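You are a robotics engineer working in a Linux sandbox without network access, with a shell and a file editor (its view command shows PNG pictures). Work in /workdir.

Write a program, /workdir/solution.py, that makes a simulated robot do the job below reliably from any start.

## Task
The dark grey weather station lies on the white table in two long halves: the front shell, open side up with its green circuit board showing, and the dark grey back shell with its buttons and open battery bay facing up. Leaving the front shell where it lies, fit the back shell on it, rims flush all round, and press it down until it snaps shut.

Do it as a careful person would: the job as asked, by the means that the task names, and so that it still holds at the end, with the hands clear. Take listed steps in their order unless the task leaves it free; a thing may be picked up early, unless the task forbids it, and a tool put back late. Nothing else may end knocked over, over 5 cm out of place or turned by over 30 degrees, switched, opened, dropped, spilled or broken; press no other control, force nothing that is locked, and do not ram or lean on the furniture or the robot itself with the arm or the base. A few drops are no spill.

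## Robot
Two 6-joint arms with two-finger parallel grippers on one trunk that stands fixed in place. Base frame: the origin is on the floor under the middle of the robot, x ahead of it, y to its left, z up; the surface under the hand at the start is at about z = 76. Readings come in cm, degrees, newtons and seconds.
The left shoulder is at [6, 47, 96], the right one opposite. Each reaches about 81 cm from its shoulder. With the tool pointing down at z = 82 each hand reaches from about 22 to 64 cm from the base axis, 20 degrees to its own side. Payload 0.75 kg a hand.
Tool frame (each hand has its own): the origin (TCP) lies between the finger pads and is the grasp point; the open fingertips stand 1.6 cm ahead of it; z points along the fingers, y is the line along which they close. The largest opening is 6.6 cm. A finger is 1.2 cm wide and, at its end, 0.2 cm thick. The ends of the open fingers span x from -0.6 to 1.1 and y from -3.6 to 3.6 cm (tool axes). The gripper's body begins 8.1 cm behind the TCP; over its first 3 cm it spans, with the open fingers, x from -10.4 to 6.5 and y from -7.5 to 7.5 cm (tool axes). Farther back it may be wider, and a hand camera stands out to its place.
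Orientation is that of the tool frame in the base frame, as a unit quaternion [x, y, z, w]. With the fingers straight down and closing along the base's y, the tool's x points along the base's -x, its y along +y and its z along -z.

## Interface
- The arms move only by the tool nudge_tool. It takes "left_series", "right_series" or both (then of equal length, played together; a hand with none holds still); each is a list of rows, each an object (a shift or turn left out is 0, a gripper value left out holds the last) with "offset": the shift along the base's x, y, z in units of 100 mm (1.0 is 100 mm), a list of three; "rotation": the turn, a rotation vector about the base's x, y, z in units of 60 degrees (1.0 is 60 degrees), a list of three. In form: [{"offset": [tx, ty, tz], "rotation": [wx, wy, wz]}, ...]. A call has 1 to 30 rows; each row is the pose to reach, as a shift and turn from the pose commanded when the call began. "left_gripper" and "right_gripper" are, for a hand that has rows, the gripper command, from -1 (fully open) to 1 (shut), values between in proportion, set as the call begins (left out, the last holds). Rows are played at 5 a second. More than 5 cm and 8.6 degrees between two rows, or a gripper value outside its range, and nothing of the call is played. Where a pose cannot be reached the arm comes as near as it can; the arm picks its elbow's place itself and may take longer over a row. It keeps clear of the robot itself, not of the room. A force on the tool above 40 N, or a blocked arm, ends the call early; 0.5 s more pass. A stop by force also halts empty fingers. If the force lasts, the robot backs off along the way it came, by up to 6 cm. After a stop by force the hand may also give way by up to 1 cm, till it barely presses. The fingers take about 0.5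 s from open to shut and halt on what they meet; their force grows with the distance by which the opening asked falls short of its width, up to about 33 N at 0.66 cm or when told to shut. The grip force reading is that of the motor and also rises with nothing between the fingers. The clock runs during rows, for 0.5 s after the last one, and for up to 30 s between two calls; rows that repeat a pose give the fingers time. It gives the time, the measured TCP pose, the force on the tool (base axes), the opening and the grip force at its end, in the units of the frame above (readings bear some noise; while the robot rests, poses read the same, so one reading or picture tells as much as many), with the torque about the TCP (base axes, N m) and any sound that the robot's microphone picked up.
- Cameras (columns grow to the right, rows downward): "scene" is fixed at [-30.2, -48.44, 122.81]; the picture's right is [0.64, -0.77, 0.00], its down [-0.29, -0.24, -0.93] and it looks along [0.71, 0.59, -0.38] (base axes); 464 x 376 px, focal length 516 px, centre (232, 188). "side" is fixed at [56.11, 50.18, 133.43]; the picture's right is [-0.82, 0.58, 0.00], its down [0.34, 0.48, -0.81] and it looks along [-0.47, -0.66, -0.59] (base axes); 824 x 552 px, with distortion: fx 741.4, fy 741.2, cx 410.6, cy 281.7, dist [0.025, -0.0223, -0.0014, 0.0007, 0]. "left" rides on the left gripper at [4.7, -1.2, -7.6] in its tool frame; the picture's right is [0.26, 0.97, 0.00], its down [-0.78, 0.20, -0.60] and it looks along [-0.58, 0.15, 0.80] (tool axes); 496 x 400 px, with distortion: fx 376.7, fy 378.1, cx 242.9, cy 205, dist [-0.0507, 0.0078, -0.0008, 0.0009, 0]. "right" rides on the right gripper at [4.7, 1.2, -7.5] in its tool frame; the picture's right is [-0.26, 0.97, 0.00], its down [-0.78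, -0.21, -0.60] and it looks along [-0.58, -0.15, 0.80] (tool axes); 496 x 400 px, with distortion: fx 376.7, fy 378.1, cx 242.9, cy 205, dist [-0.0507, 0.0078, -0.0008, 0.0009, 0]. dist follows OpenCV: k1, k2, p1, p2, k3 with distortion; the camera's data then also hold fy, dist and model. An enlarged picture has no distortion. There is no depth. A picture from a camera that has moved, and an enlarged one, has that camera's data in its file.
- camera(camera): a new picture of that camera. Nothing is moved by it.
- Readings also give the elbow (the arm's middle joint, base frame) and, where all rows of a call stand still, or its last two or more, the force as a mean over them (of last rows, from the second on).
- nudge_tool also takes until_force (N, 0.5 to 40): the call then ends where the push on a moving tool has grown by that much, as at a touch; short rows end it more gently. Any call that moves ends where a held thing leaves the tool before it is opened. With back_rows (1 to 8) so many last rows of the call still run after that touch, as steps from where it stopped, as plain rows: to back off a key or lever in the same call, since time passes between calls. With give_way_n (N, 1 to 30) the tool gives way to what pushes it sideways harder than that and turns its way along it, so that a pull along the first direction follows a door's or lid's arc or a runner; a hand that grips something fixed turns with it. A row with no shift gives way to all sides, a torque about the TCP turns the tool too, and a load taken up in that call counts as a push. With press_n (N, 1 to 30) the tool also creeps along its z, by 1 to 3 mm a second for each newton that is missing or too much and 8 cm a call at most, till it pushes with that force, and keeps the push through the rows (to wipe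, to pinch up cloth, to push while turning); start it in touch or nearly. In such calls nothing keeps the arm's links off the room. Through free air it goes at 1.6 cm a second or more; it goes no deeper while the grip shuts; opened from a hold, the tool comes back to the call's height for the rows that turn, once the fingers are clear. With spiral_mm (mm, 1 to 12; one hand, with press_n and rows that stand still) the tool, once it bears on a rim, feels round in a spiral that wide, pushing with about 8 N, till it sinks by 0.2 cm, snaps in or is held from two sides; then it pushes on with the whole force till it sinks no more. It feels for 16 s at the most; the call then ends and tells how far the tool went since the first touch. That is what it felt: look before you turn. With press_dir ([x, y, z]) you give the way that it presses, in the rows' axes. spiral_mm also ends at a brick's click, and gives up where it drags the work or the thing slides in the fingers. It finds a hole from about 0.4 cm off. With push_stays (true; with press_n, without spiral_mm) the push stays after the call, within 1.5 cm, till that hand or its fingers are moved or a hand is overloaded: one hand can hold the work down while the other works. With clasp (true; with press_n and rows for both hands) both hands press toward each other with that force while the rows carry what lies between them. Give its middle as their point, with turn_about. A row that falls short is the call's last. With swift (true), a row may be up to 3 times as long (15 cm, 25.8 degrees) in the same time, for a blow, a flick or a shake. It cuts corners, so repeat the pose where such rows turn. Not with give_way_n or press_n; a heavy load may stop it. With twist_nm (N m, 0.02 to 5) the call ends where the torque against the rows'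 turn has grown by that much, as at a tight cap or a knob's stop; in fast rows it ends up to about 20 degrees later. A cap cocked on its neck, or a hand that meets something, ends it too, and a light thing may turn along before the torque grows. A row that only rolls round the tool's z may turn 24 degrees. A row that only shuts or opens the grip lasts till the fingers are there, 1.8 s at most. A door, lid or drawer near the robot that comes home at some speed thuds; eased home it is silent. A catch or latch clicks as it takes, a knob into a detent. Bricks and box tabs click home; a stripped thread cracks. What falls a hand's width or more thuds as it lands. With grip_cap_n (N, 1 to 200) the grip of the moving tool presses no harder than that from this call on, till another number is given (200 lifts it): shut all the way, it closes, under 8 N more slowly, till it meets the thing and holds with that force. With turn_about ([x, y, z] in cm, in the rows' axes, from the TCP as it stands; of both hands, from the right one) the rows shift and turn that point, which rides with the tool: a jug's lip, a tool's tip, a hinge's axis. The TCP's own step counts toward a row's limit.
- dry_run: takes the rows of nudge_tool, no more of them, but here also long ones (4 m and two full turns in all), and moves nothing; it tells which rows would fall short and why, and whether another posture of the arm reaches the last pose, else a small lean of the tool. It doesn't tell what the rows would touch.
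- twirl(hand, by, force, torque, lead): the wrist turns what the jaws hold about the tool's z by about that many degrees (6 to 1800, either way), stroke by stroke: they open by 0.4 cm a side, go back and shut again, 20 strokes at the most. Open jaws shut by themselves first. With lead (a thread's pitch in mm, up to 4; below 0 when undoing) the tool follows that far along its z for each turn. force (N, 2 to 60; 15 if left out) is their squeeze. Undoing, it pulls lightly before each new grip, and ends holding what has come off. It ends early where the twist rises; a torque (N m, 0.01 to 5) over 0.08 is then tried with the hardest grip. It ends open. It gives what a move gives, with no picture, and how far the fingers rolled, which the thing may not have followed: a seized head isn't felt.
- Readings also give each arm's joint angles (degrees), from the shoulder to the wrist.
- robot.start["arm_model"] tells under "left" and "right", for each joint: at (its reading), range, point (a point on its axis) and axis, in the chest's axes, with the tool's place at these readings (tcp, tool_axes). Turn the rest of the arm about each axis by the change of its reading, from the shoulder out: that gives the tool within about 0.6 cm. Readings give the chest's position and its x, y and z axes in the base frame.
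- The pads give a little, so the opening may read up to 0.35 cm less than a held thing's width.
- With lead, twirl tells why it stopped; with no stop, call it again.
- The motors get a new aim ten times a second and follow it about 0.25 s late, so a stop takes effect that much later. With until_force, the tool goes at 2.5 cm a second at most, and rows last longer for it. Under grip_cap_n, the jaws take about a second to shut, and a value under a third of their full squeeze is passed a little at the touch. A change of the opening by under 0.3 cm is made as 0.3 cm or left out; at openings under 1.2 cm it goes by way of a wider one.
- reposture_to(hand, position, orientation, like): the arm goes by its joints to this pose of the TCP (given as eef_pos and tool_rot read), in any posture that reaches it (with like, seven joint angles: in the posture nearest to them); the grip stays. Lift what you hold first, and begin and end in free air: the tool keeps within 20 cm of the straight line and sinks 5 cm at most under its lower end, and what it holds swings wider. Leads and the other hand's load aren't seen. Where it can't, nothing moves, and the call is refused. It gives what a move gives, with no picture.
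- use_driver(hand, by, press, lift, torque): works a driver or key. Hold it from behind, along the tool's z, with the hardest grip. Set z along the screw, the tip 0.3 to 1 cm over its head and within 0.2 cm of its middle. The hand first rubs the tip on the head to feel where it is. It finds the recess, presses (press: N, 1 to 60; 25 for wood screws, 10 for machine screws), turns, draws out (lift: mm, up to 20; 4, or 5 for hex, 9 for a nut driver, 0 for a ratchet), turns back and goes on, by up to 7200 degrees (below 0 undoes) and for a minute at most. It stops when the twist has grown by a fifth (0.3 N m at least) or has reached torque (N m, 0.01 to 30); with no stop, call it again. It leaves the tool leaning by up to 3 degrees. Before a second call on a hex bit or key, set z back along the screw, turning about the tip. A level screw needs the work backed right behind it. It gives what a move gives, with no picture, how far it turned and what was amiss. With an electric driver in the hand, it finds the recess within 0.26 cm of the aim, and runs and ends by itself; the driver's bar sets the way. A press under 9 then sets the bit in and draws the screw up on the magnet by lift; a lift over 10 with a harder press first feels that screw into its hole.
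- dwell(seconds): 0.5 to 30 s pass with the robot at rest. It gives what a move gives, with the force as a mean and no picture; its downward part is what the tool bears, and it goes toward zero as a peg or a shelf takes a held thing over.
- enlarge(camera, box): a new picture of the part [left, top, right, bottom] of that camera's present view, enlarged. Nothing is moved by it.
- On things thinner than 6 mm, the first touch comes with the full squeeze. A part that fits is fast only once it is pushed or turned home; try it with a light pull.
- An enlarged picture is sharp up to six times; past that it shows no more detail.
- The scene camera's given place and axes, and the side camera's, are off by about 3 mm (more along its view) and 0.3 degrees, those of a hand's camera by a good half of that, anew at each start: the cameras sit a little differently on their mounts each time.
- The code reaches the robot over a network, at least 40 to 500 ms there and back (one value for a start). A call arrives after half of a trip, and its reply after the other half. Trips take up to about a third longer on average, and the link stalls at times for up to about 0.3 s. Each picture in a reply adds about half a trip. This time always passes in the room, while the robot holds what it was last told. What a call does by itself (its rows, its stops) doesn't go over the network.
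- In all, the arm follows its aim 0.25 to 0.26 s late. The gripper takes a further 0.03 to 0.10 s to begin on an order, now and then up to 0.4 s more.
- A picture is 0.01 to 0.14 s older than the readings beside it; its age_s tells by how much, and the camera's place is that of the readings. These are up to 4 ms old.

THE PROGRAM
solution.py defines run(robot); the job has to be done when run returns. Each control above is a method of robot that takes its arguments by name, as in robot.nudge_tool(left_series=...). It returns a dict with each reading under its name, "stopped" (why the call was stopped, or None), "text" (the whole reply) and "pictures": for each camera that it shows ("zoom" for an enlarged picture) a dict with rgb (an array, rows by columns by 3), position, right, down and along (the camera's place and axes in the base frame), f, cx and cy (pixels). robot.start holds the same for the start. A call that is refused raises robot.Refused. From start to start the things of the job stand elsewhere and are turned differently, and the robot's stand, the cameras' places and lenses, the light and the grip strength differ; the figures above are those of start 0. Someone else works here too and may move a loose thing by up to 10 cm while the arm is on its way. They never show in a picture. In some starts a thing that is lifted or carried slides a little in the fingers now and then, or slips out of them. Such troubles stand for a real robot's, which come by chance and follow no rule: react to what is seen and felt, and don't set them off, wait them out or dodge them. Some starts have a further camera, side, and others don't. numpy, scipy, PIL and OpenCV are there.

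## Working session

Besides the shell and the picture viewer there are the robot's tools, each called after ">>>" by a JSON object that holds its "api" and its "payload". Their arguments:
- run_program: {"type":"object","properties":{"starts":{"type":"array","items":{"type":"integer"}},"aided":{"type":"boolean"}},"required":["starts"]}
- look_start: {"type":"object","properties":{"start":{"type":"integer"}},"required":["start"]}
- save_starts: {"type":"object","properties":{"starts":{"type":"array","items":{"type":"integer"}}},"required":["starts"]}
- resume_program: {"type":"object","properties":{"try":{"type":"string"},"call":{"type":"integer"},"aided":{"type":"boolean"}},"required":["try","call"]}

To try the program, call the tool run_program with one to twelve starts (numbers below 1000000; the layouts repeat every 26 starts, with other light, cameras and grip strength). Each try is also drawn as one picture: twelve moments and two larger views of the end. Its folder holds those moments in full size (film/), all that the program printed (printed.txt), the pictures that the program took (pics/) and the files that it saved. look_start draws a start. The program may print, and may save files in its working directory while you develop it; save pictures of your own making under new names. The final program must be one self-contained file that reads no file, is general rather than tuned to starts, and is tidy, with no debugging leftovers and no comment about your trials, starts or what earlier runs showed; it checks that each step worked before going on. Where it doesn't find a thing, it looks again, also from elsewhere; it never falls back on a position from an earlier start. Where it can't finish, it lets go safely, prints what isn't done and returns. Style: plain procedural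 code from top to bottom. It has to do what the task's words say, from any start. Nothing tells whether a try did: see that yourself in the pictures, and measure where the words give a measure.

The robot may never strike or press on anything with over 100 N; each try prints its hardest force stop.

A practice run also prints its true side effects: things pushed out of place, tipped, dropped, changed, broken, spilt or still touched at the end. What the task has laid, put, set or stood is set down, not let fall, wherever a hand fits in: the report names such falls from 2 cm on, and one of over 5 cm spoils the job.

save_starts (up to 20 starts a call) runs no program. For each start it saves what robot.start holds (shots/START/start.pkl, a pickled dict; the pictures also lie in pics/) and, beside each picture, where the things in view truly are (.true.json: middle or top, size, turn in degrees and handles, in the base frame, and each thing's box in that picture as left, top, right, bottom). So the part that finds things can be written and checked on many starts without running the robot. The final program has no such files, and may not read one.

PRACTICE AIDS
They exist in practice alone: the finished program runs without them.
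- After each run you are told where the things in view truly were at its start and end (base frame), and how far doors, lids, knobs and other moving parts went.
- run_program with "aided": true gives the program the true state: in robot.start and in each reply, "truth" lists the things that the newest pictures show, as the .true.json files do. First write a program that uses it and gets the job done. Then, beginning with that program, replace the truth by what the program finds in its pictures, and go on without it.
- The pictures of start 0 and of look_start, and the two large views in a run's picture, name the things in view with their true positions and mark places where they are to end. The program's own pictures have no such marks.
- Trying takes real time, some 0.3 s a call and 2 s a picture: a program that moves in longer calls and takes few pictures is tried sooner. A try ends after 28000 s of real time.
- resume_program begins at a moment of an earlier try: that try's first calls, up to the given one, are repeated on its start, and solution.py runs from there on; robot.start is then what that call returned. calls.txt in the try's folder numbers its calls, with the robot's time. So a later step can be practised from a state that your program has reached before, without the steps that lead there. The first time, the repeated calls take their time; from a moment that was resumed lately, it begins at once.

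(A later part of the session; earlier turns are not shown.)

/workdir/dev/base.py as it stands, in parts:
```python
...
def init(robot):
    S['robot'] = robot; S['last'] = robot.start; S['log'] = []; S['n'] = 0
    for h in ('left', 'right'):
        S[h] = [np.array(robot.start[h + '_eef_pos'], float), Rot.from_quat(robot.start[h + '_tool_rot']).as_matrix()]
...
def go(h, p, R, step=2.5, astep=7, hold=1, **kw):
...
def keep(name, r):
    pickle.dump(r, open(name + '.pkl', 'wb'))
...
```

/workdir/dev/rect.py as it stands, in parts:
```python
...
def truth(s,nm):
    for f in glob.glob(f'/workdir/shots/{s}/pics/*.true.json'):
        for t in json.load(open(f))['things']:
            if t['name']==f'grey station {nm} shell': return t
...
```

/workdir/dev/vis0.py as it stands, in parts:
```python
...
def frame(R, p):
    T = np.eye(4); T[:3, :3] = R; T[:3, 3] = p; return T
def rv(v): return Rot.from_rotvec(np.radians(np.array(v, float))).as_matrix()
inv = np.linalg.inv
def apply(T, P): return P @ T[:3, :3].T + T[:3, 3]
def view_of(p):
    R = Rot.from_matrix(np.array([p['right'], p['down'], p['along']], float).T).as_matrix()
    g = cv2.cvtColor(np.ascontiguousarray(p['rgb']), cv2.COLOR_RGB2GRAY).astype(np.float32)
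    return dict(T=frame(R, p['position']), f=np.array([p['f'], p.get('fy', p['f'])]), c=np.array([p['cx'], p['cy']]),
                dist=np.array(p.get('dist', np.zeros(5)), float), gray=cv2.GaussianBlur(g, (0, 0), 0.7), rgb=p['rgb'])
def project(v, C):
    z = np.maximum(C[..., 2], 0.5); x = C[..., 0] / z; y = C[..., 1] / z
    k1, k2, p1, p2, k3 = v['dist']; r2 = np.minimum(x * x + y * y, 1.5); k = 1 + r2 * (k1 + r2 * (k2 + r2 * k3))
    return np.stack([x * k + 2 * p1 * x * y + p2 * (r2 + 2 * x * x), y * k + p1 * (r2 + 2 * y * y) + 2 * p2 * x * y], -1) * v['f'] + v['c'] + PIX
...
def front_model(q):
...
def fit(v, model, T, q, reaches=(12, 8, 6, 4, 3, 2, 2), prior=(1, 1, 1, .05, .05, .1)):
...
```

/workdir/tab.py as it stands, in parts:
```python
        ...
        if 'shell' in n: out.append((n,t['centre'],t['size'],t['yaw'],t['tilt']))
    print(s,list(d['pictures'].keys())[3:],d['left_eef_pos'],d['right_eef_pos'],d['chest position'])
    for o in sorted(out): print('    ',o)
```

View /workdir/v2.png

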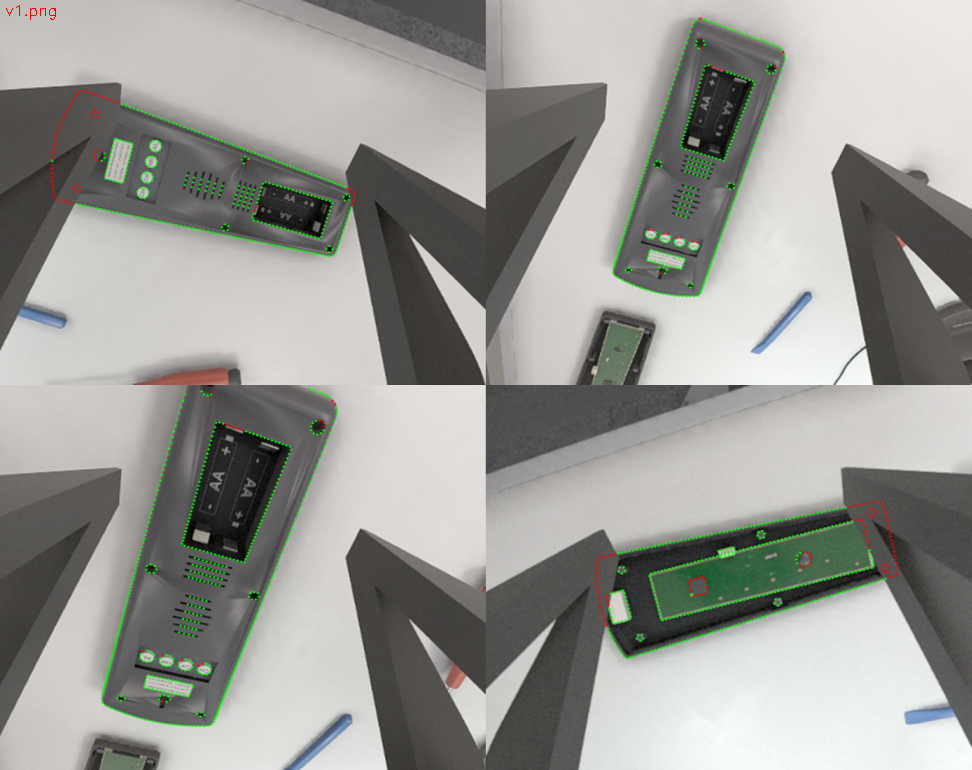

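```bash
cd /workdir; cat > dev/t2.py <<'E'
import sys,glob,pickle,re; sys.path.insert(0,'dev')
from vis0 import *
np.set_printoptions(precision=2,suppress=True,linewidth=150)
out=[]
for h in ('left','right'):
    G=[]
    for s in range(26):
        d=pickle.load(open(f'shots/{s}/start.pkl','rb')); v=view_of(d['pictures'][h])
        M=inv(frame(Rot.from_quat(d[h+'_tool_rot']).as_matrix(),d[h+'_eef_pos']))@v['T']
        G.append((v['gray']<0.5*np.percentile(v['gray'],85))*1.)
        if s<8: print(h,s,M[:3,3],project(v,apply(inv(M),np.array([[0,-3.3,1.6],[0,3.3,1.6]]))).ravel())
    out.append(np.mean(G,0)*255)
cv2.imwrite('v1.png',cv2.resize(np.hstack(out),None,fx=1.5,fy=1.5))
E
python3 dev/t2.py
```

```text
left 0 [ 4.66 -1.13 -7.59] [116.21 115.28 350.34 170.73]
left 1 [ 4.49 -1.25 -7.64] [121.12 110.44 355.83 165.85]
left 2 [ 4.69 -1.4  -7.63] [126.82 118.71 358.17 173.59]
left 3 [ 4.77 -1.44 -7.63] [127.45 120.75 357.6  175.08]
left 4 [ 4.84 -1.17 -7.63] [117.16 121.2  348.32 175.32]
left 5 [ 4.81 -1.41 -7.65] [127.4  122.36 356.92 176.37]
left 6 [ 4.9  -1.33 -7.64] [123.56 124.86 352.8  178.45]
left 7 [ 4.53 -1.3  -7.61] [123.88 112.17 358.07 168.54]
right 0 [ 4.78  1.28 -7.6 ] [131.67 175.36 363.45 120.78]
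right 1 [ 4.69  1.33 -7.66] [129.39 172.78 360.57 117.43]
right 2 [ 4.64  1.22 -7.61] [131.65 171.25 365.14 115.63]
right 3 [ 4.62  1.23 -7.61] [130.23 170.09 363.97 114.25]
right 4 [ 4.78  1.21 -7.6 ] [134.03 174.65 366.2  119.89]
right 5 [ 4.65  1.17 -7.63] [133.92 169.92 367.23 114.29]
right 6 [ 4.73  1.17 -7.64] [135.04 172.94 367.26 117.57]
right 7 [ 4.66  1.35 -7.62] [128.76 172.2  361.03 116.92][ WARN:0@0.400] global loadsave.cpp:1063 imwrite_ Unsupported depth image for selected encoder is fallbacked to CV_8U.
```

View /workdir/v1.png

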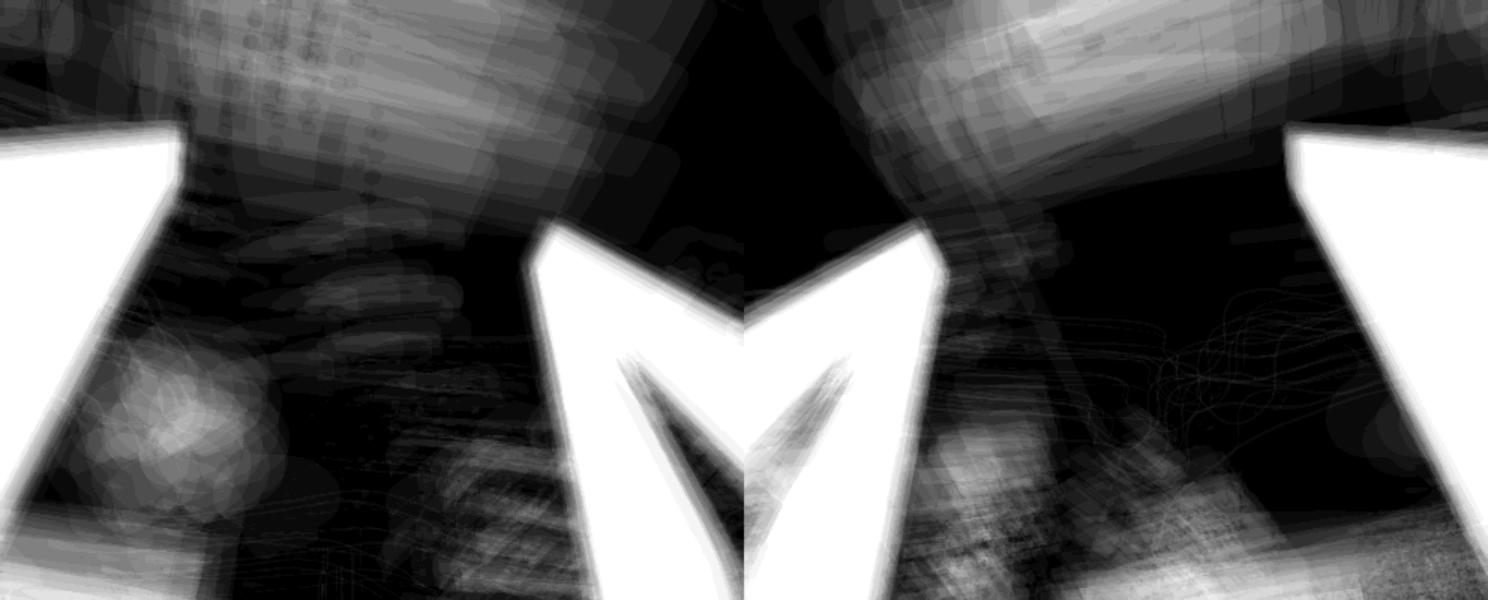

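```bash
cd /workdir; cat > dev/kin.py <<'E'
def kin_setup(start, hand):
    m = start['arm_model'][hand]; use = [0, 1, 3, 4, 5, 6]
    C = frame(np.array(start['chest axes']).T, start['chest position'])
    R = Rot.from_matrix(np.array(m['tool_axes']).T).as_matrix()
    ax = np.array(m['axis'])[use] @ C[:3, :3].T
    return dict(at=np.array(m['at'])[use], range=np.array(m['range'])[use], point=apply(C, np.array(m['point'])[use]),
                axis=ax / np.linalg.norm(ax, axis=1)[:, None], tool=C @ frame(R, m['tcp']))
def forward(k, q):
    T = np.eye(4); P = []; A = []
    for p, a, d in zip(k['point'], k['axis'], q - k['at']):
        P.append(apply(T, p)); A.append(T[:3, :3] @ a)
        R = rv(a * d); T = T @ frame(R, p - R @ p)
    T = T @ k['tool']; A = np.array(A)
    return T, np.r_[np.radians(np.cross(A, T[:3, 3] - np.array(P))).T, A.T]
def gap(A, B):
    return np.r_[B[:3, 3] - A[:3, 3], np.degrees(Rot.from_matrix(B[:3, :3] @ A[:3, :3].T).as_rotvec())]
def solve_arm(k, T, q):
    q = np.array(q, float)
    for _ in range(60):
        F, J = forward(k, q); e = gap(F, T)
        if np.abs(e).max() < 1e-4: break
        d = np.linalg.solve(J.T @ J + 1e-4 * np.eye(6), J.T @ e)
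        q = np.clip(q + d * min(1, 15 / np.abs(d).max()), k['range'][:, 0], k['range'][:, 1])
    return q, np.abs(e).max()
E
cat > dev/t3.py <<'E'
import sys,glob,pickle,re; sys.path.insert(0,'dev')
from vis0 import *
from rect import truth
exec(open('dev/kin.py').read())
np.set_printoptions(precision=1,suppress=True,linewidth=150)
DOWN=np.diag([-1.,1,-1])
for s in (0,1,2,7,11,14,15,16,21,24):
    d=pickle.load(open(f'shots/{s}/start.pkl','rb')); t=truth(s,'front'); F=frame(rv([0,0,t['yaw']]),[*t['centre'][:2],76.0])
    k=kin_setup(d,'left'); o=[]
    for lean in (0,10,20,30,40):
        R=rv([0,-lean,0])@DOWN; G=frame(R,np.array([-10.8,0,0.45+1.2+1])-R@[.5,0,1.6])
        q,e=solve_arm(k,F@G,k['at']); o.append(q[2] if e<.01 else -e)
    kr=kin_setup(d,'right'); o2=[]
    for lean in (0,-10,-20):
        R=rv([0,-lean,0])@DOWN@rv([0,0,180]); G=frame(R,np.array([-10.8,0,0.45+1.2+1])-R@[.5,0,1.6])
        q2,e=solve_arm(kr,F@G,kr['at']); o2.append(q2[2] if e<.01 else -e)
    print(s,np.array(o),q,np.array(o2))
E
python3 dev/t3.py
cat > dev/e3.py <<'E'
def frame(R, p):
    T = np.eye(4); T[:3, :3] = R; T[:3, 3] = p; return T
def run(robot):
    init(robot); log = []
    import builtins
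    def mv(h, p, R, **kw):
        pr = builtins.print; builtins.print = lambda *a, **k: None
        r = go(h, p, R, **kw); builtins.print = pr
        log.append(('move', h, frame(R, p), {k: v for k, v in r.items() if k not in ('pictures', 'truth')}))
    def pic(c, box=None):
        r = robot.camera(camera=c) if box is None else robot.enlarge(camera=c, box=box)
        log.append(('pic', c, list(r['pictures'].values())[0]))
    log.append(('start', {k: v for k, v in robot.start.items()}))
    mv('right', [33, -30, 96], rv([0, 0, 90]) @ DOWN); pic('right')
    R0 = rv([0, 0, -90]) @ rv([0, -30, 0]) @ DOWN; p0 = np.array([33.5, 2, 84])
    mv('left', p0 + [0, 0, 6], R0); mv('left', p0, R0); pic('left')
    for ax in range(6):
        amp = [.8, .8, 1.2, 2, 2, 2][ax]
        for i, a in enumerate([.25, .5, .75, 1, .9, .75, .5, .25, 0, -.25, -.5, -.75, -1, -.5, 0]):
            d = np.zeros(6); d[ax] = a * amp
            mv('left', p0 + d[:3], rv(d[3:]) @ R0, hold=0)
            if i in (3, 8, 12, 14): pic('left')
    for g in (-.5, 0, .5, 1):
        mv('left', p0 + [10, 10, 6], R0, left_gripper=g, hold=4); pic('left')
    pic('scene'); pic('side')
    keep('log', log)
E
cat dev/base.py dev/e3.py > solution.py
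```

```text
0 [40.1 58.7 71.7 81.8 89.6] [ 53.3  40.6  89.6  56.9  28.6 -85. ] [74.5 85.3 94.5]
1 [-4.3 29.6 49.  60.4 68.4] [ 44.1  51.   68.4  47.2  45.7 -84.6] [49.3 64.9 76.7]
2 [-10.   26.6  51.9  66.   76. ] [ 55.1  47.3  76.   45.8  30.  -69. ] [82.7 91.7 99.5]
7 [-3.6 49.8 66.1 78.1 87.2] [ 55.1  41.8  87.2  51.1  22.  -70.3] [75.4 84.5 92.2]
11 [-7.5 -6.  -4.1 32.5 47.4] [ 46.9  61.4  47.4  40.5  52.2 -73.2] [64.9 76.7 86.4]
14 [-1.9 47.  61.2 71.4 79. ] [ 42.   45.8  79.   51.3  38.4 -85.8] [-0.1 48.4 62.6]
15 [33.4 56.5 71.2 82.5 91.4] [ 54.8  39.7  91.4  54.5  19.6 -72.7] [71.8 81.2 89. ]
16 [ -5.8 -10.4  42.   56.   65.2] [ 46.8  52.6  65.2  45.6  44.5 -79.7] [61.8 74.3 84.5]
21 [-10.   -0.9  40.5  55.4  65.1] [ 49.9  52.7  65.1  45.1  43.2 -77.8] [73.7 84.6 93.9]
24 [33.2 55.1 69.  79.7 87.9] [ 46.2  41.5  87.9  55.3  27.9 -81.8] [42.6 57.8 68.7]
```

>>> {"api": "run_program", "payload": {"starts": [4]}}

```text
start 4: the program ran to its end; ended at 111 s after 129 calls; force stops 0; side effects: none; picture: runs/005_start4/film.png
truly, at the start (base frame, cm): grey station front shell middle [33.5, -14.3, 76.7], turned -89.0 degrees; grey station alarm button middle [33.2, 10.5, 77.8], slid to -0.0 (shut 0.0, open 0.1); grey station hour button middle [34.4, 10.5, 77.8], slid to -0.0 (shut 0.0, open 0.1); grey station unit button middle [35.6, 10.5, 77.8], slid to -0.0 (shut 0.0, open 0.1); grey station back shell middle [35.0, 15.0, 77.0], turned -90.0 degrees; grey station channel button middle [36.8, 10.5, 77.7], slid to -0.0 (shut 0.0, open 0.1); grey station second battery slot spring middle [34.3, 19.4, 77.0], slid to -0.0 (shut 0.0, open 0.2); grey station first battery slot spring middle [35.8, 24.3, 77.0], slid to -0.0 (shut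 0.0, open 0.2); grey station talk button middle [33.6, -26.2, 76.8], slid to -0.0 (shut 0.0, open 0.1); cross-head screwdriver middle [53.0, 14.5, 76.9], turned -70.0 degrees; plastic pry tool middle [48.8, 0.9, 76.3], turned -94.0 degrees; circuit brush middle [48.8, -35.3, 76.9], turned 86.0 degrees; stand cord middle [56.6, -40.8, 76.5]; sensor channel switch middle [62.4, 27.4, 78.9], slid to 0.0 (shut 0.0, open 1.6); sensor send button middle [65.2, 24.1, 78.7], slid to -0.0 (shut 0.0, open 0.1); tester button middle [50.4, 43.4, 78.4], slid to -0.0 (shut 0.0, open 0.1)
truly, at the end (base frame, cm): grey station front shell middle [33.5, -14.3, 76.7], turned -89.0 degrees; grey station channel button middle [36.8, 10.5, 77.7], slid to -0.0 (shut 0.0, open 0.1); grey station unit button middle [35.6, 10.5, 77.8], slid to -0.0 (shut 0.0, open 0.1); grey station hour button middle [34.4, 10.5, 77.8], slid to -0.0 (shut 0.0, open 0.1); grey station back shell middle [35.0, 15.0, 77.0], turned -90.0 degrees; grey station alarm button middle [33.2, 10.5, 77.8], slid to -0.0 (shut 0.0, open 0.1); cross-head screwdriver middle [53.0, 14.5, 76.9], turned -70.0 degrees; plastic pry tool middle [48.8, 0.9, 76.3], turned -94.0 degrees; grey station first battery slot spring middle [35.8, 24.3, 77.0], slid to -0.0 (shut 0.0, open 0.2); grey station talk button middle [33.6, -26.2, 76.8], slid to -0.0 (shut 0.0, open 0.1); circuit brush middle [48.8, -35.3, 76.9], turned 86.0 degrees; sensor send button middle [65.2, 24.1, 78.7], slid to -0.0 (shut 0.0, open 0.1); weather station stand middle [67.8, 7.4, 78.9], turned -134.0 degrees; outdoor sensor middle [63.5, 28.5, 77.3], turned -82.0 degrees; stand cord middle [56.6, -40.8, 76.5]; tester button middle [50.4, 43.4, 78.4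], slid to -0.0 (shut 0.0, open 0.1)
truly, parts that move: grey station alarm button slides from 0 (shut) to 1 (open) mm: -0 at the start, -0 to -0 on the way, -0 at the end; grey station hour button slides from 0 (shut) to 1 (open) mm: -0 at the start, -0 to -0 on the way, -0 at the end; grey station unit button slides from 0 (shut) to 1 (open) mm: -0 at the start, -0 to -0 on the way, -0 at the end; grey station channel button slides from 0 (shut) to 1 (open) mm: -0 at the start, -0 to -0 on the way, -0 at the end; grey station second battery slot spring slides from 0 (shut) to 2 (open) mm: -0 at the start, -0 to -0 on the way, -0 at the end; grey station first battery slot spring slides from 0 (shut) to 2 (open) mm: -0 at the start, -0 to -0 on the way, -0 at the end; grey station talk button slides from 0 (shut) to 1 (open) mm: -0 at the start, -0 to -0 on the way, -0 at the end; sensor channel switch slides from 0 (shut) to 16 (open) mm: 0 at the start, 0 to 0 on the way, 0 at the end
```

```bash
cd /workdir; python3 -c "import matplotlib; print(matplotlib.__version__)"; cat > dev/t4.py <<'E'
import sys,glob,pickle,re; sys.path.insert(0,'dev')
from vis0 import *
exec(open('dev/kin.py').read())
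np.set_printoptions(precision=2,suppress=True,linewidth=170)
log=pickle.load(open('runs/005_start4/log.pkl','rb')); st=log[0][1]; k=kin_setup(st,'left')
q=k['at']; C=[];Rd=[];Tq=[]; pics=[]
for e in log[1:]:
    if e[0]=='move' and e[1]=='left':
        r=e[3]; H=frame(Rot.from_quat(r['left_tool_rot']).as_matrix(),r['left_eef_pos'])
        q,_=solve_arm(k,H,np.array(r['left_joint angles'])[[0,1,3,4,5,6]]); qc,_=solve_arm(k,e[2],q)
        J=forward(k,q)[1]; tau=np.degrees(J[:3].T)/100@r['left_force']+J[3:].T@r['left_ft_torque']
        C.append(qc);Rd.append(q);Tq.append(tau)
    if e[0]=='pic': pics.append(e[2])
C,Rd,Tq=map(np.array,(C,Rd,Tq)); pickle.dump((C,Rd,Tq),open('dev/resp.pkl','wb'))
im=np.full((6*170,1700,3),255,np.uint8); n=92
for j in range(6):
    c0=C[1,j]; y0=85+170*j; sc=80/max(abs(C[1:n,j]-c0).max(),abs(Rd[1:n,j]-c0).max())
    cv2.line(im,(0,y0),(1200,y0),(200,200,200))
    for A,col in((C,(255,0,0)),(Rd,(0,0,255))):
        P=np.c_[np.arange(1,n)*13,y0-(A[1:n,j]-c0)*sc].astype(np.int32); cv2.polylines(im,[P],False,col,1,cv2.LINE_AA)
        for p in P: cv2.circle(im,tuple(map(int,p)),2,col,-1)
    e=(C-Rd)[1:n,j]; t=Tq[1:n,j]; a=np.polyfit(t,e,1)
    cv2.putText(im,'j%d full scale %.2f deg'%(j,80/sc),(5,y0-65),0,.5,(0,0,0))
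    for x,y in zip(t,e): cv2.circle(im,(int(1450+200*x/abs(t).max()),int(y0-80*y/abs(e).max())),2,(0,120,0),-1)
    print(j,'e range',e.min().round(2),e.max().round(2),'tau',t.min().round(2),t.max().round(2),'fit',a,'res',np.std(e-np.polyval(a,t)).round(3))
cv2.imwrite('v1.png',im)
ims=[cv2.resize((255*(p['rgb'][:,:,::-1]/255.)**.6).astype(np.uint8),(496,400)) for p in pics[:2]+pics[-6:]]
cv2.imwrite('v2.png',np.vstack([np.hstack(ims[:4]),np.hstack(ims[4:])]))
E
python3 dev/t4.py
```

```text
0 e range 0.14 0.77 tau -1.52 1.8 fit [-0.08  0.48] res 0.137
1 e range -1.58 0.69 tau -3.23 3.41 fit [-0.1  -0.42] res 0.493
2 e range -0.87 0.56 tau -4.49 5.19 fit [-0.1  -0.06] res 0.186
3 e range -1.87 -0.29 tau -0.59 0.54 fit [ 0.08 -1.09] res 0.279
4 e range -2.21 -0.83 tau -2.33 2.52 fit [ 0.09 -1.46] res 0.288
5 e range 0.27 2.01 tau -0.13 0.14 fit [-0.   1.1] res 0.339Traceback (most recent call last):
  File "<string>", line 1, in <module>
    import matplotlib; print(matplotlib.__version__)
    ^^^^^^^^^^^^^^^^^
ModuleNotFoundError: No module named 'matplotlib'
```

View /workdir/v1.png

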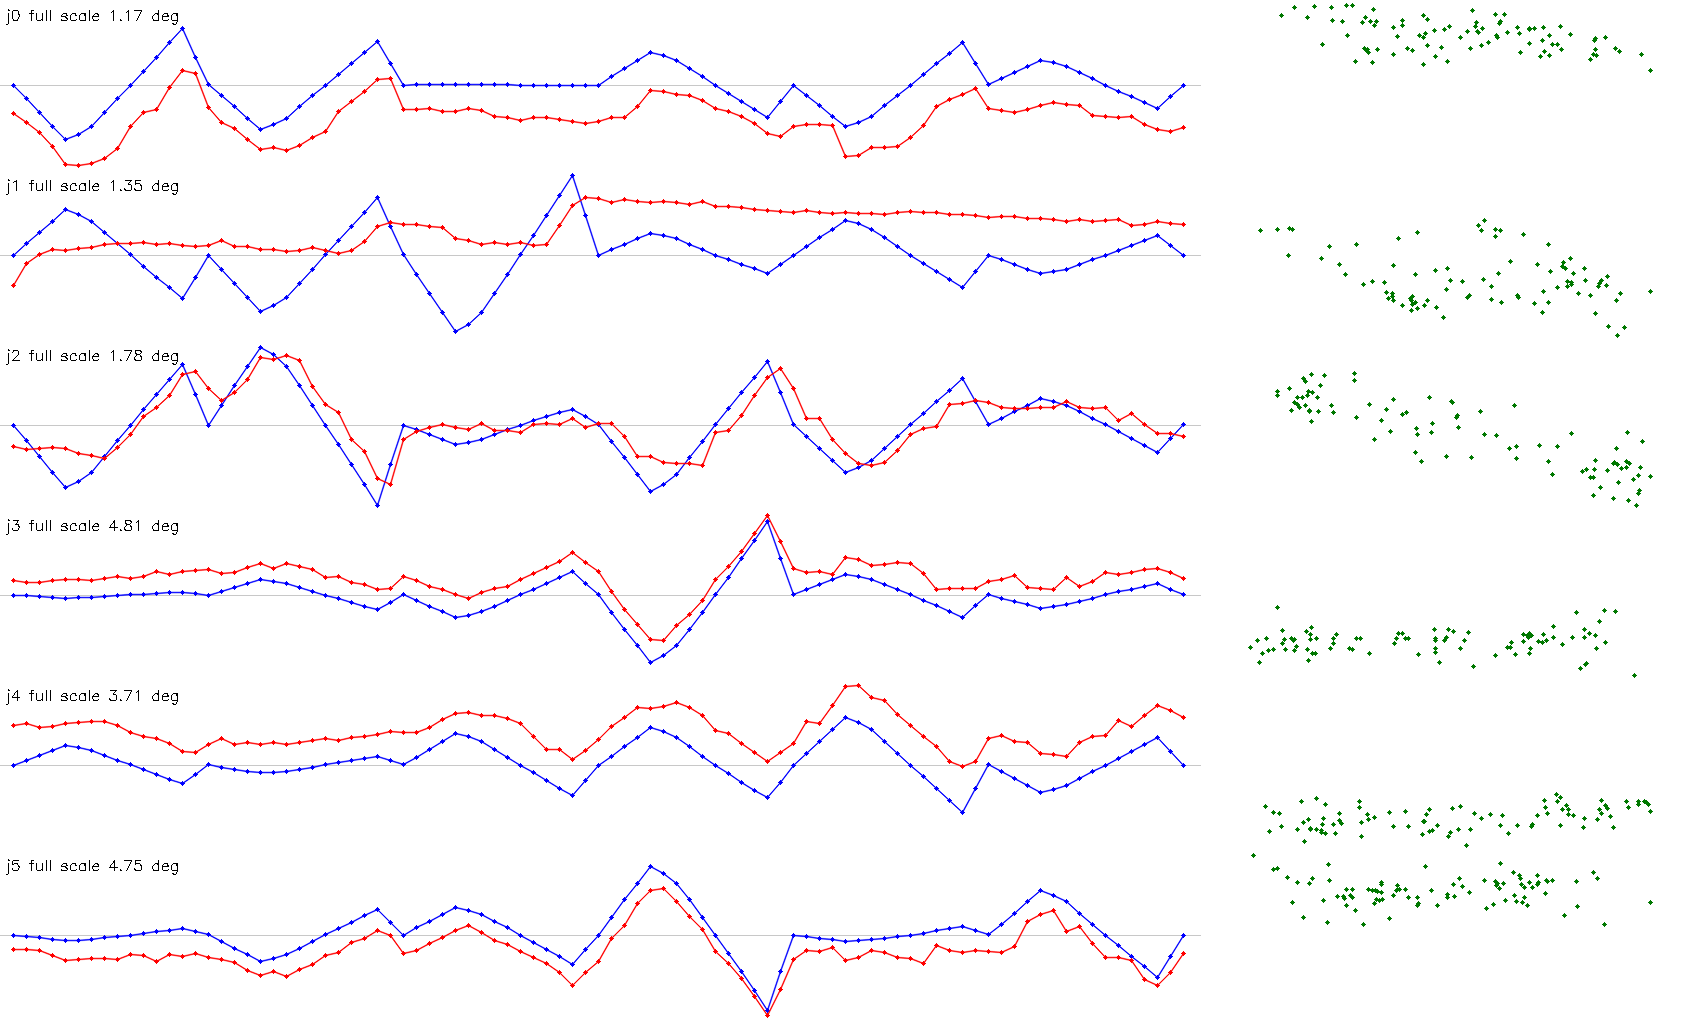

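View /workdir/v2.png

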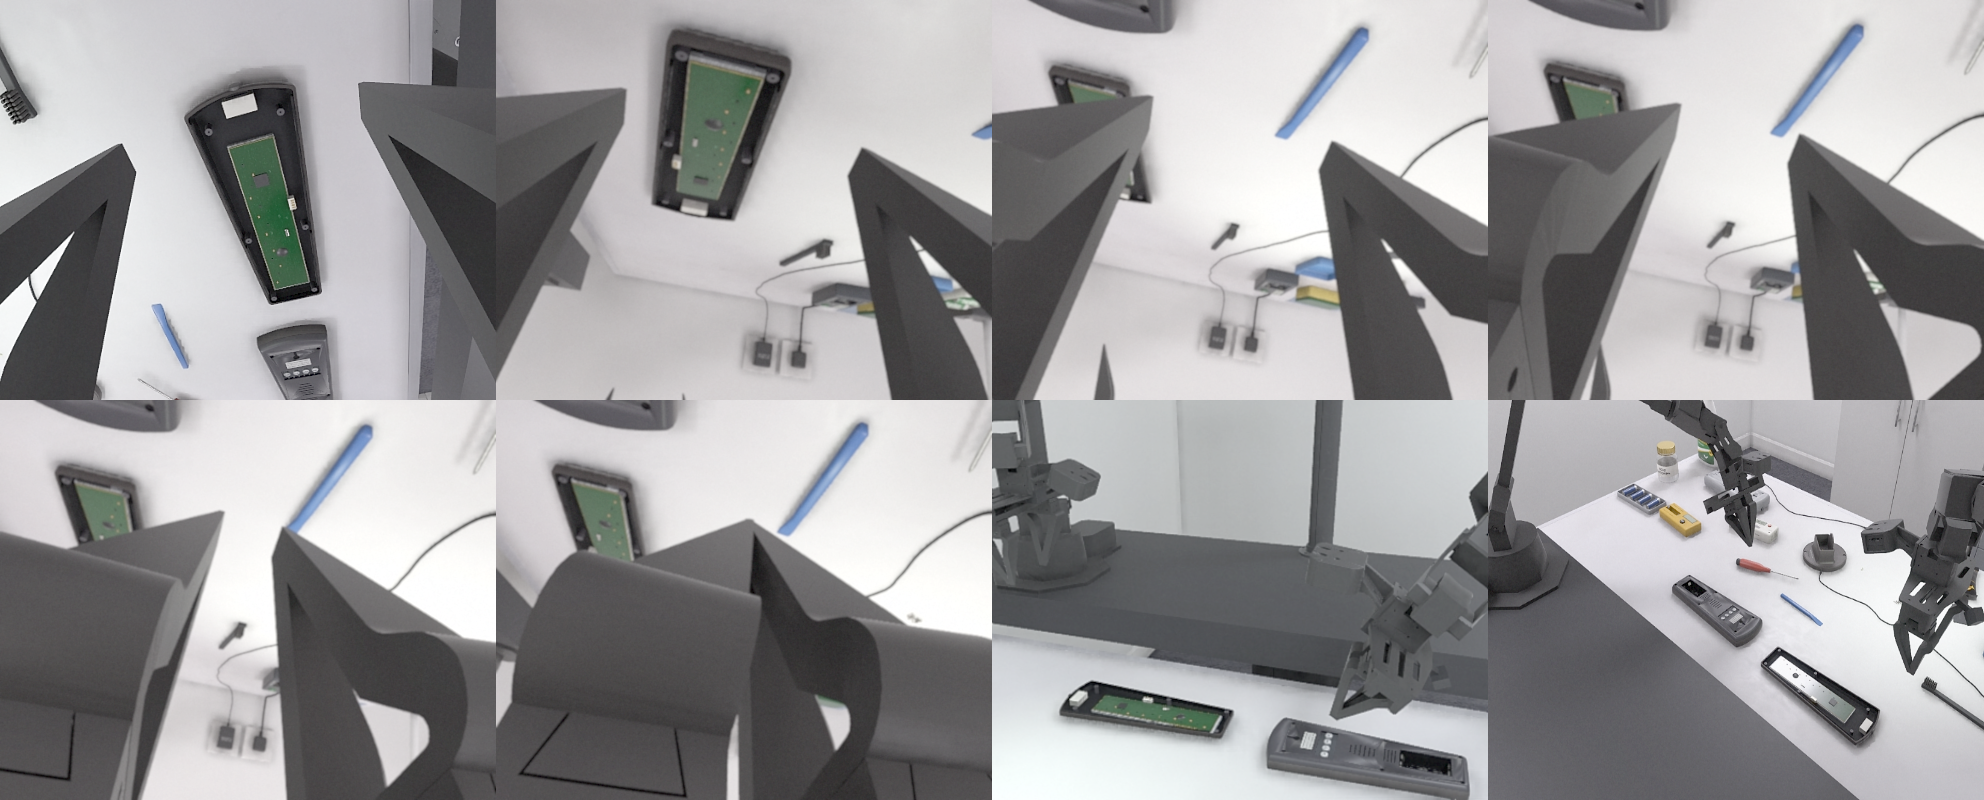

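```bash
cd /workdir; cat > dev/t5.py <<'E'
import sys,glob,pickle,re; sys.path.insert(0,'dev')
from vis0 import *
from rect import truth
exec(open('dev/kin.py').read())
np.set_printoptions(precision=2,suppress=True,linewidth=200)
log=pickle.load(open('runs/005_start4/log.pkl','rb')); st=log[0][1]; k=kin_setup(st,'left')
C,Rd,Tq=pickle.load(open('dev/resp.pkl','rb'))
mv=[e for e in log if e[0]=='move' and e[1]=='left']
for i in list(range(1,24))+list(range(62,77)):
    r=mv[i][3]; H=frame(Rot.from_quat(r['left_tool_rot']).as_matrix(),r['left_eef_pos'])
    print(i,r['t'],'cmd',gap(mv[1][2],mv[i][2]),'err',gap(mv[i][2],H),'tau',Tq[i])
q=pickle.load(open('dev/q.pkl','rb')); M=front_model(q)
t=truth(4,'front'); Tw=frame(rv([0,0,t['yaw']]),[*t['centre'][:2],76.0])
MO=inv(frame(Rot.from_quat(st['left_tool_rot']).as_matrix(),st['left_eef_pos']))@view_of(st['pictures']['left'])['T']
E=None
for e in [e for e in log if e[0]=='pic' and e[1]=='left'][:-4]:
    v=view_of(e[2]); Hr=v['T']@inv(MO)
    if E is None:
        T0=inv(v['T'])@Tw; best=None
        for dx in (-2,-1,0,1,2):
            for dy in (-2,-1,0,1,2):
                T=T0.copy(); T[:2,3]+=[dx,dy]; r=fit(v,M,T,q,reaches=(16,12,8,5,3,2),prior=(1,1,1,.05,.05,.05))
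                if best is None or r[1]>best[1]: best=r
        E=v['T']@best[0]
    T,s,info=fit(v,M,inv(v['T'])@E,q,(8,6,4,3,2,2,2),(1,1,1,.2,.2,.2)); E=v['T']@T
    print(round(s,2),gap(Hr,Tw@inv(T)@inv(MO)),end=' | ')
print()
E
python3 dev/t5.py
```

```text
1 9.0 cmd [0. 0. 0. 0. 0. 0.] err [-0.08  0.    0.68 -0.41  0.91 -0.66] tau [ 0.35 -2.94 -2.49  0.41 -0.26 -0.05]
2 10.2 cmd [0.2 0.  0.  0.  0.  0. ] err [-0.21  0.12  0.36 -0.08  1.09 -0.63] tau [ 1.01 -0.89  1.67 -0.05  1.39 -0.02]
3 11.2 cmd [0.4 0.  0.  0.  0.  0. ] err [-0.28  0.21  0.21  0.    1.05 -0.45] tau [ 1.32  0.77  5.01 -0.42  2.52  0.05]
4 12.1 cmd [0.6 0.  0.  0.  0.  0. ] err [-0.35  0.31  0.15  0.    1.05 -0.45] tau [ 1.73  0.87  4.9  -0.41  2.5   0.  ]
5 13.0 cmd [0.8 0.  0.  0.  0.  0. ] err [-0.39  0.43  0.17  0.    1.05 -0.45] tau [ 1.5   0.58  4.84 -0.49  2.47 -0.03]
6 14.2 cmd [0.72 0.   0.   0.   0.   0.  ] err [-0.28  0.41  0.19  0.    1.05 -0.45] tau [ 1.31  0.49  4.38 -0.46  2.25 -0.04]
7 15.1 cmd [0.6 0.  0.  0.  0.  0. ] err [-0.16  0.39  0.2   0.    1.05 -0.45] tau [ 0.76 -0.56  1.72 -0.16  1.23 -0.04]
8 16.0 cmd [0.4 0.  0.  0.  0.  0. ] err [-0.02  0.31  0.2  -0.08  1.13 -0.47] tau [-0.24 -1.6  -1.78  0.18 -0.33 -0.04]
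9 17.0 cmd [0.2 0.  0.  0.  0.  0. ] err [ 0.02  0.32  0.06  0.    1.21 -0.49] tau [-0.69 -2.76 -3.64  0.33 -1.11 -0.08]
10 17.9 cmd [0. 0. 0. 0. 0. 0.] err [-0.03  0.28 -0.08  0.16  1.21 -0.49] tau [-0.66 -1.88 -3.08  0.31 -1.02 -0.03]
11 19.1 cmd [-0.2  0.   0.   0.   0.   0. ] err [-0.09  0.33 -0.29  0.34  1.35 -0.61] tau [-0.72 -1.79 -3.65  0.29 -1.4  -0.1 ]
12 20.0 cmd [-0.4  0.   0.   0.   0.   0. ] err [ 0.01  0.33 -0.33  0.24  1.4  -0.71] tau [-0.93 -1.12 -3.44  0.24 -1.46 -0.08]
13 20.9 cmd [-0.6  0.   0.   0.   0.   0. ] err [-0.06  0.32 -0.51  0.49  1.5  -0.65] tau [-0.77 -0.98 -3.67  0.27 -1.6  -0.09]
14 21.8 cmd [-0.8  0.   0.   0.   0.   0. ] err [-0.14  0.35 -0.7   0.59  1.56 -0.75] tau [-0.97 -0.97 -3.95  0.24 -1.79 -0.12]
15 23.1 cmd [-0.4  0.   0.   0.   0.   0. ] err [-0.5   0.38 -0.7   0.57  1.62 -0.52] tau [ 1.27  2.    3.45 -0.24  1.35  0.04]
16 24.0 cmd [0. 0. 0. 0. 0. 0.] err [-0.52  0.47 -0.53  0.41  1.66 -0.36] tau [ 0.85  1.94  4.63 -0.42  1.91  0.09]
17 25.3 cmd [0.  0.2 0.  0.  0.  0. ] err [-0.31  0.33 -0.49  0.49  1.54 -0.5 ] tau [ 0.92  0.58  0.88 -0.04  0.31 -0.05]
18 26.2 cmd [0.  0.4 0.  0.  0.  0. ] err [-0.22  0.2  -0.48  0.41  1.31 -0.43] tau [ 0.63  0.71  0.8  -0.14  0.13 -0.09]
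19 27.1 cmd [0.  0.6 0.  0.  0.  0. ] err [-0.26  0.17 -0.61  0.49  1.54 -0.5 ] tau [-0.74 -0.68 -3.95  0.36 -2.15 -0.03]
20 28.1 cmd [0.  0.8 0.  0.  0.  0. ] err [-0.32  0.22 -0.8   0.67  1.72 -0.46] tau [-0.51 -0.23 -4.03  0.4  -2.23 -0.05]
21 29.3 cmd [0.   0.72 0.   0.   0.   0.  ] err [-0.33  0.32 -0.81  0.83  1.72 -0.46] tau [-0.76  0.88 -1.23 -0.   -1.05 -0.01]
22 30.2 cmd [0.  0.6 0.  0.  0.  0. ] err [-0.33  0.44 -0.8   0.67  1.72 -0.46] tau [-0.47  2.19  1.53 -0.3   0.04  0.03]
23 31.1 cmd [0.  0.4 0.  0.  0.  0. ] err [-0.36  0.6  -0.78  0.75  1.84 -0.33] tau [-0.    2.07  3.73 -0.48  1.41  0.06]
62 70.9 cmd [ 0.   0.   0.  -0.   0.5 -0. ] err [-0.45  0.54 -0.78  0.9   2.01 -0.34] tau [ 0.83  2.67  4.59 -0.49  1.69  0.05]
63 71.8 cmd [ 0.  0.  0.  0.  1. -0.] err [-0.43  0.52 -0.75  0.82  1.43 -0.32] tau [ 0.82  2.69  3.91 -0.41  1.34  0.03]
64 72.7 cmd [ 0.   0.   0.  -0.   1.5 -0. ] err [-0.48  0.44 -0.54  0.9   1.28 -0.59] tau [ 1.8   2.3   4.58 -0.51  1.96 -0.1 ]
65 73.7 cmd [ 0.  0.  0.  0.  2. -0.] err [-0.38  0.45 -0.33  0.46  1.53 -0.62] tau [ 1.31  1.03  4.24 -0.47  2.02 -0.01]
66 74.9 cmd [ 0.   0.   0.   0.   1.8 -0. ] err [-0.31  0.37 -0.22  0.38  1.65 -0.6 ] tau [ 1.09  1.5   4.62 -0.54  2.06 -0.  ]
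67 75.8 cmd [ 0.   0.   0.  -0.   1.5 -0. ] err [-0.17  0.28 -0.2   0.31  1.45 -0.29] tau [-0.24 -0.04  0.19  0.01  0.39  0.02]
68 76.7 cmd [ 0.  0.  0.  0.  1. -0.] err [-0.16  0.27 -0.2   0.23  1.87 -0.27] tau [-0.79 -0.59 -0.53  0.03  0.01  0.05]
69 77.6 cmd [ 0.   0.   0.  -0.   0.5 -0. ] err [-0.08  0.3  -0.34  0.16  1.97 -0.16] tau [-1.41 -1.48 -3.82  0.4  -1.68  0.06]
70 78.5 cmd [0. 0. 0. 0. 0. 0.] err [-0.15  0.35 -0.52  0.26  2.22 -0.17] tau [-0.88 -1.09 -3.76  0.54 -1.62  0.1 ]
71 79.8 cmd [ 0.   0.   0.  -0.  -0.5  0. ] err [-0.13  0.35 -0.59  0.44  1.9  -0.71] tau [-1.07 -1.05 -3.56  0.4  -1.57  0.03]
72 80.7 cmd [ 0.  0.  0.  0. -1. -0.] err [-0.13  0.32 -0.66  0.75  1.98 -0.42] tau [-1.06 -0.44 -2.49  0.23 -1.11  0.04]
73 81.6 cmd [ 0.   0.   0.  -0.  -1.5  0. ] err [-0.19  0.4  -0.85  0.77  2.14 -0.41] tau [-1.52 -0.65 -4.48  0.19 -2.28 -0.1 ]
74 82.5 cmd [ 0.  0.  0.  0. -2.  0.] err [-0.17  0.35 -0.85  0.7   2.36 -0.5 ] tau [-1.22 -0.11 -3.6   0.39 -1.83  0.1 ]
75 83.8 cmd [ 0.  0.  0.  0. -1. -0.] err [-0.35  0.37 -0.89  0.85  1.68 -0.59] tau [ 0.19  1.68  0.23 -0.12 -0.56 -0.06]
76 84.7 cmd [0. 0. 0. 0. 0. 0.] err [-0.46  0.55 -0.86  1.    1.7  -0.54] tau [ 1.31  2.53  4.08 -0.49  1.5  -0.08]
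0.95 [ 0.51  0.52  0.87 -2.33 -0.81 -0.02] | 0.96 [ 0.48  0.5   0.87 -2.36 -0.86 -0.03] | 0.95 [ 0.49  0.52  0.87 -2.35 -0.88  0.02] | 0.96 [ 0.49  0.52  0.88 -2.29 -0.7   0.07] | 0.95 [ 0.5   0.5   0.88 -2.32 -0.77  0.04] | 0.95 [ 0.51  0.52  0.87 -2.34 -0.78  0.07] | 0.95 [ 0.51  0.52  0.86 -2.31 -0.78  0.02] | 0.95 [ 0.51  0.52  0.85 -2.32 -0.77 -0.01] | 0.94 [ 0.51  0.49  0.89 -2.33 -0.8   0.02] | 0.96 [ 0.47  0.49  0.93 -2.39 -0.72 -0.04] | 0.96 [ 0.51  0.52  0.86 -2.34 -0.76  0.01] | 0.96 [ 0.51  0.54  0.88 -2.29 -0.94  0.08] | 0.94 [ 0.53  0.5   0.87 -2.32 -0.75  0.04] | 0.95 [ 0.44  0.48  0.89 -2.4  -0.53 -0.12] | 0.95 [ 0.51  0.51  0.87 -2.34 -0.74  0.03] | 0.96 [ 0.56  0.55  0.86 -2.31 -0.9   0.18] | 0.95 [ 0.51  0.54  0.85 -2.32 -0.81  0.06] | 0.95 [ 0.51  0.48  0.9  -2.5  -0.8   0.02] | 0.95 [ 0.53  0.53  0.87 -2.35 -0.73  0.04] | 0.95 [ 0.5   0.52  0.83 -2.22 -0.78  0.03] | 0.95 [ 0.51  0.51  0.88 -2.32 -0.75  0.03] | 0.95 [ 0.48  0.54  0.87 -2.28 -0.79  0.02] | 0.95 [ 0.51  0.52  0.86 -2.36 -0.81  0.03] | 0.95 [ 0.52  0.51  0.88 -2.42 -0.67  0.07] | 0.96 [ 0.51  0.5   0.88 -2.4  -0.82  0.02] | 
```

```bash
cd /workdir; cat > dev/e4.py <<'E'
def frame(R, p):
    T = np.eye(4); T[:3, :3] = R; T[:3, 3] = p; return T
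def apply(T, P): return P @ T[:3, :3].T + T[:3, 3]
def run(robot):
    init(robot); log = []
    import builtins
    pr = builtins.print; builtins.print = lambda *a, **k: None
    go('right', [33, -35, 100], DOWN)
    R0 = rv([0, 0, -90]) @ rv([0, -30, 0]) @ DOWN; p0 = np.array([36, -2, 84])
    go('left', p0 + [0, 0, 6], R0); r = go('left', p0, R0); builtins.print = pr
    k = kin_setup(robot.start, 'left'); cmd = frame(R0, p0)
    q0, _ = solve_arm(k, cmd, np.array(r['left_joint angles'])[[0, 1, 3, 4, 5, 6]])
    rng = np.random.default_rng(0)
    def play(name, qs):
        nonlocal cmd
        Ts = [forward(k, q)[0] for q in qs]
        rows = [dict(offset=(gap(cmd, T)[:3] / 10).tolist(), rotation=(gap(cmd, T)[3:] / 60).tolist()) for T in Ts]
        r = robot.nudge_tool(left_series=rows); cmd = Ts[-1]
        log.append((name, qs, {a: b for a, b in r.items() if a not in ('pictures', 'truth')}))
    v = np.array([1.2, -3, 2, 2, 2, 2]); w = np.array([.5, 1.6, .9, 1.2, 1.2, 1.2])
    schemes = dict(fast=[v * a for a in (.5, 1, 1, 0)], slow=[v * a for a in (.5, 1, 1, .8, .6, .4, .2, 0)],
                   dither=[w * a for a in (1.2, 1.2, -1, -1, .8, .8, -.6, -.6, .4, .4, -.2, -.2, 0)],
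                   buzz=[w * a * (-1) ** i for i, a in enumerate(np.linspace(1.6, 0, 14))],
                   ease=[v * a for a in (.5, 1, 1, .6, .35, .2, .1, .05, .02, 0)])
    for name, sc in schemes.items():
        for i in range(12):
            t = q0 + (rng.uniform(-.4, .4, 6) if i >= 5 else 0)
            play(name, [t + d for d in sc])
    for i in range(6): play('still', [t] * 5)
    keep('log', (robot.start, log))
E
cat dev/base.py dev/kin.py dev/e4.py > solution.py
cat > dev/t6.py <<'E'
import sys,glob,pickle,re; sys.path.insert(0,'dev')
from vis0 import *
exec(open('dev/kin.py').read())
np.set_printoptions(precision=2,suppress=True,linewidth=200)
for f in sorted(glob.glob(sys.argv[1]+'/log.pkl')):
    st,log=pickle.load(open(f,'rb')); k=kin_setup(st,'left'); D={}
    for name,qs,r in log:
        H=frame(Rot.from_quat(r['left_tool_rot']).as_matrix(),r['left_eef_pos'])
        q,_=solve_arm(k,H,qs[-1]); D.setdefault(name,[]).append(np.r_[q-qs[-1],gap(forward(k,qs[-1])[0],H)])
    for n,a in D.items():
        a=np.array(a); print(n,'mean',a.mean(0)[:6],'sd same',a[1:5].std(0),'\n      sd shifted',a[5:].std(0))
    print(np.array(D['slow'])[:,:6].T)
E
```

```text
(no output)
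```

>>> {"api": "run_program", "payload": {"starts": [4]}}

```text
start 4: the program crashed; ended at 54 s after 28 calls; force stops 0; side effects: none; picture: runs/006_start4/film.png
truly, at the start (base frame, cm): grey station front shell middle [33.5, -14.3, 76.7], turned -89.0 degrees; grey station alarm button middle [33.2, 10.5, 77.8], slid to -0.0 (shut 0.0, open 0.1); grey station hour button middle [34.4, 10.5, 77.8], slid to -0.0 (shut 0.0, open 0.1); grey station unit button middle [35.6, 10.5, 77.8], slid to -0.0 (shut 0.0, open 0.1); grey station back shell middle [35.0, 15.0, 77.0], turned -90.0 degrees; grey station channel button middle [36.8, 10.5, 77.7], slid to -0.0 (shut 0.0, open 0.1); grey station second battery slot spring middle [34.3, 19.4, 77.0], slid to -0.0 (shut 0.0, open 0.2); grey station first battery slot spring middle [35.8, 24.3, 77.0], slid to -0.0 (shut 0.0, open 0.2); grey station talk button middle [33.6, -26.2, 76.8], slid to -0.0 (shut 0.0, open 0.1); cross-head screwdriver middle [53.0, 14.5, 76.9], turned -70.0 degrees; plastic pry tool middle [48.8, 0.9, 76.3], turned -94.0 degrees; circuit brush middle [48.8, -35.3, 76.9], turned 86.0 degrees; stand cord middle [56.6, -40.8, 76.5]; sensor channel switch middle [62.4, 27.4, 78.9], slid to 0.0 (shut 0.0, open 1.6); sensor send button middle [65.2, 24.1, 78.7], slid to -0.0 (shut 0.0, open 0.1); tester button middle [50.4, 43.4, 78.4], slid to -0.0 (shut 0.0, open 0.1)
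truly, at the end (base frame, cm): grey station front shell middle [33.5, -14.3, 76.7], turned -89.0 degrees; grey station unit button middle [35.6, 10.5, 77.8], slid to -0.0 (shut 0.0, open 0.1); grey station hour button middle [34.4, 10.5, 77.8], slid to -0.0 (shut 0.0, open 0.1); grey station channel button middle [36.8, 10.5, 77.7], slid to -0.0 (shut 0.0, open 0.1); grey station alarm button middle [33.2, 10.5, 77.8], slid to -0.0 (shut 0.0, open 0.1); plastic pry tool middle [48.8, 0.9, 76.3], turned -94.0 degrees; grey station back shell middle [35.0, 15.0, 77.0], turned -90.0 degrees; grey station second battery slot spring middle [34.3, 19.4, 77.0], slid to -0.0 (shut 0.0, open 0.2); grey station talk button middle [33.6, -26.2, 76.8], slid to -0.0 (shut 0.0, open 0.1); cross-head screwdriver middle [53.0, 14.5, 76.9], turned -70.0 degrees; grey station first battery slot spring middle [35.8, 24.3, 77.0], slid to -0.0 (shut 0.0, open 0.2); circuit brush middle [48.8, -35.3, 76.9], turned 86.0 degrees; stand cord middle [56.6, -40.8, 76.5]; weather station stand middle [67.8, 7.4, 78.9], turned -134.0 degrees; charger second slot spring middle [61.8, -49.7, 78.3], slid to -0.0 (shut 0.0, open 0.2); sensor send button middle [65.2, 24.1, 78.7], slid to -0.0 (shut 0.0, open 0.1)
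truly, parts that move: grey station alarm button slides from 0 (shut) to 1 (open) mm: -0 at the start, -0 to -0 on the way, -0 at the end; grey station hour button slides from 0 (shut) to 1 (open) mm: -0 at the start, -0 to -0 on the way, -0 at the end; grey station unit button slides from 0 (shut) to 1 (open) mm: -0 at the start, -0 to -0 on the way, -0 at the end; grey station channel button slides from 0 (shut) to 1 (open) mm: -0 at the start, -0 to -0 on the way, -0 at the end; grey station second battery slot spring slides from 0 (shut) to 2 (open) mm: -0 at the start, -0 to -0 on the way, -0 at the end; grey station first battery slot spring slides from 0 (shut) to 2 (open) mm: -0 at the start, -0 to -0 on the way, -0 at the end; grey station talk button slides from 0 (shut) to 1 (open) mm: -0 at the start, -0 to -0 on the way, -0 at the end; sensor channel switch slides from 0 (shut) to 16 (open) mm: 0 at the start, 0 to 0 on the way, 0 at the end
Traceback (most recent call last):
  File "solution.py", line 85, in run
    play(name, [t + d for d in sc])
    ~~~~^^^^^^^^^^^^^^^^^^^^^^^^^^^
  File "solution.py", line 75, in play
    r = robot.nudge_tool(left_series=rows); cmd = Ts[-1]
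Refused: row 3 steps farther than a row can; nothing moved
```

```bash
cd /workdir; python3 dev/t6.py "runs/006_*"
```

```text
(no output)
```

```bash
cd /workdir; sed -i 's/w = np.array(\[.5, 1.6, .9, 1.2, 1.2, 1.2\])/w = np.array([.5, 1.6, -.9, 1.2, 1.2, 1.2])/; s/np.linspace(1.6, 0, 14)/np.linspace(1.4, 0, 14)/' dev/e4.py; cat dev/base.py dev/kin.py dev/e4.py > solution.py
```

```text
(no output)
```

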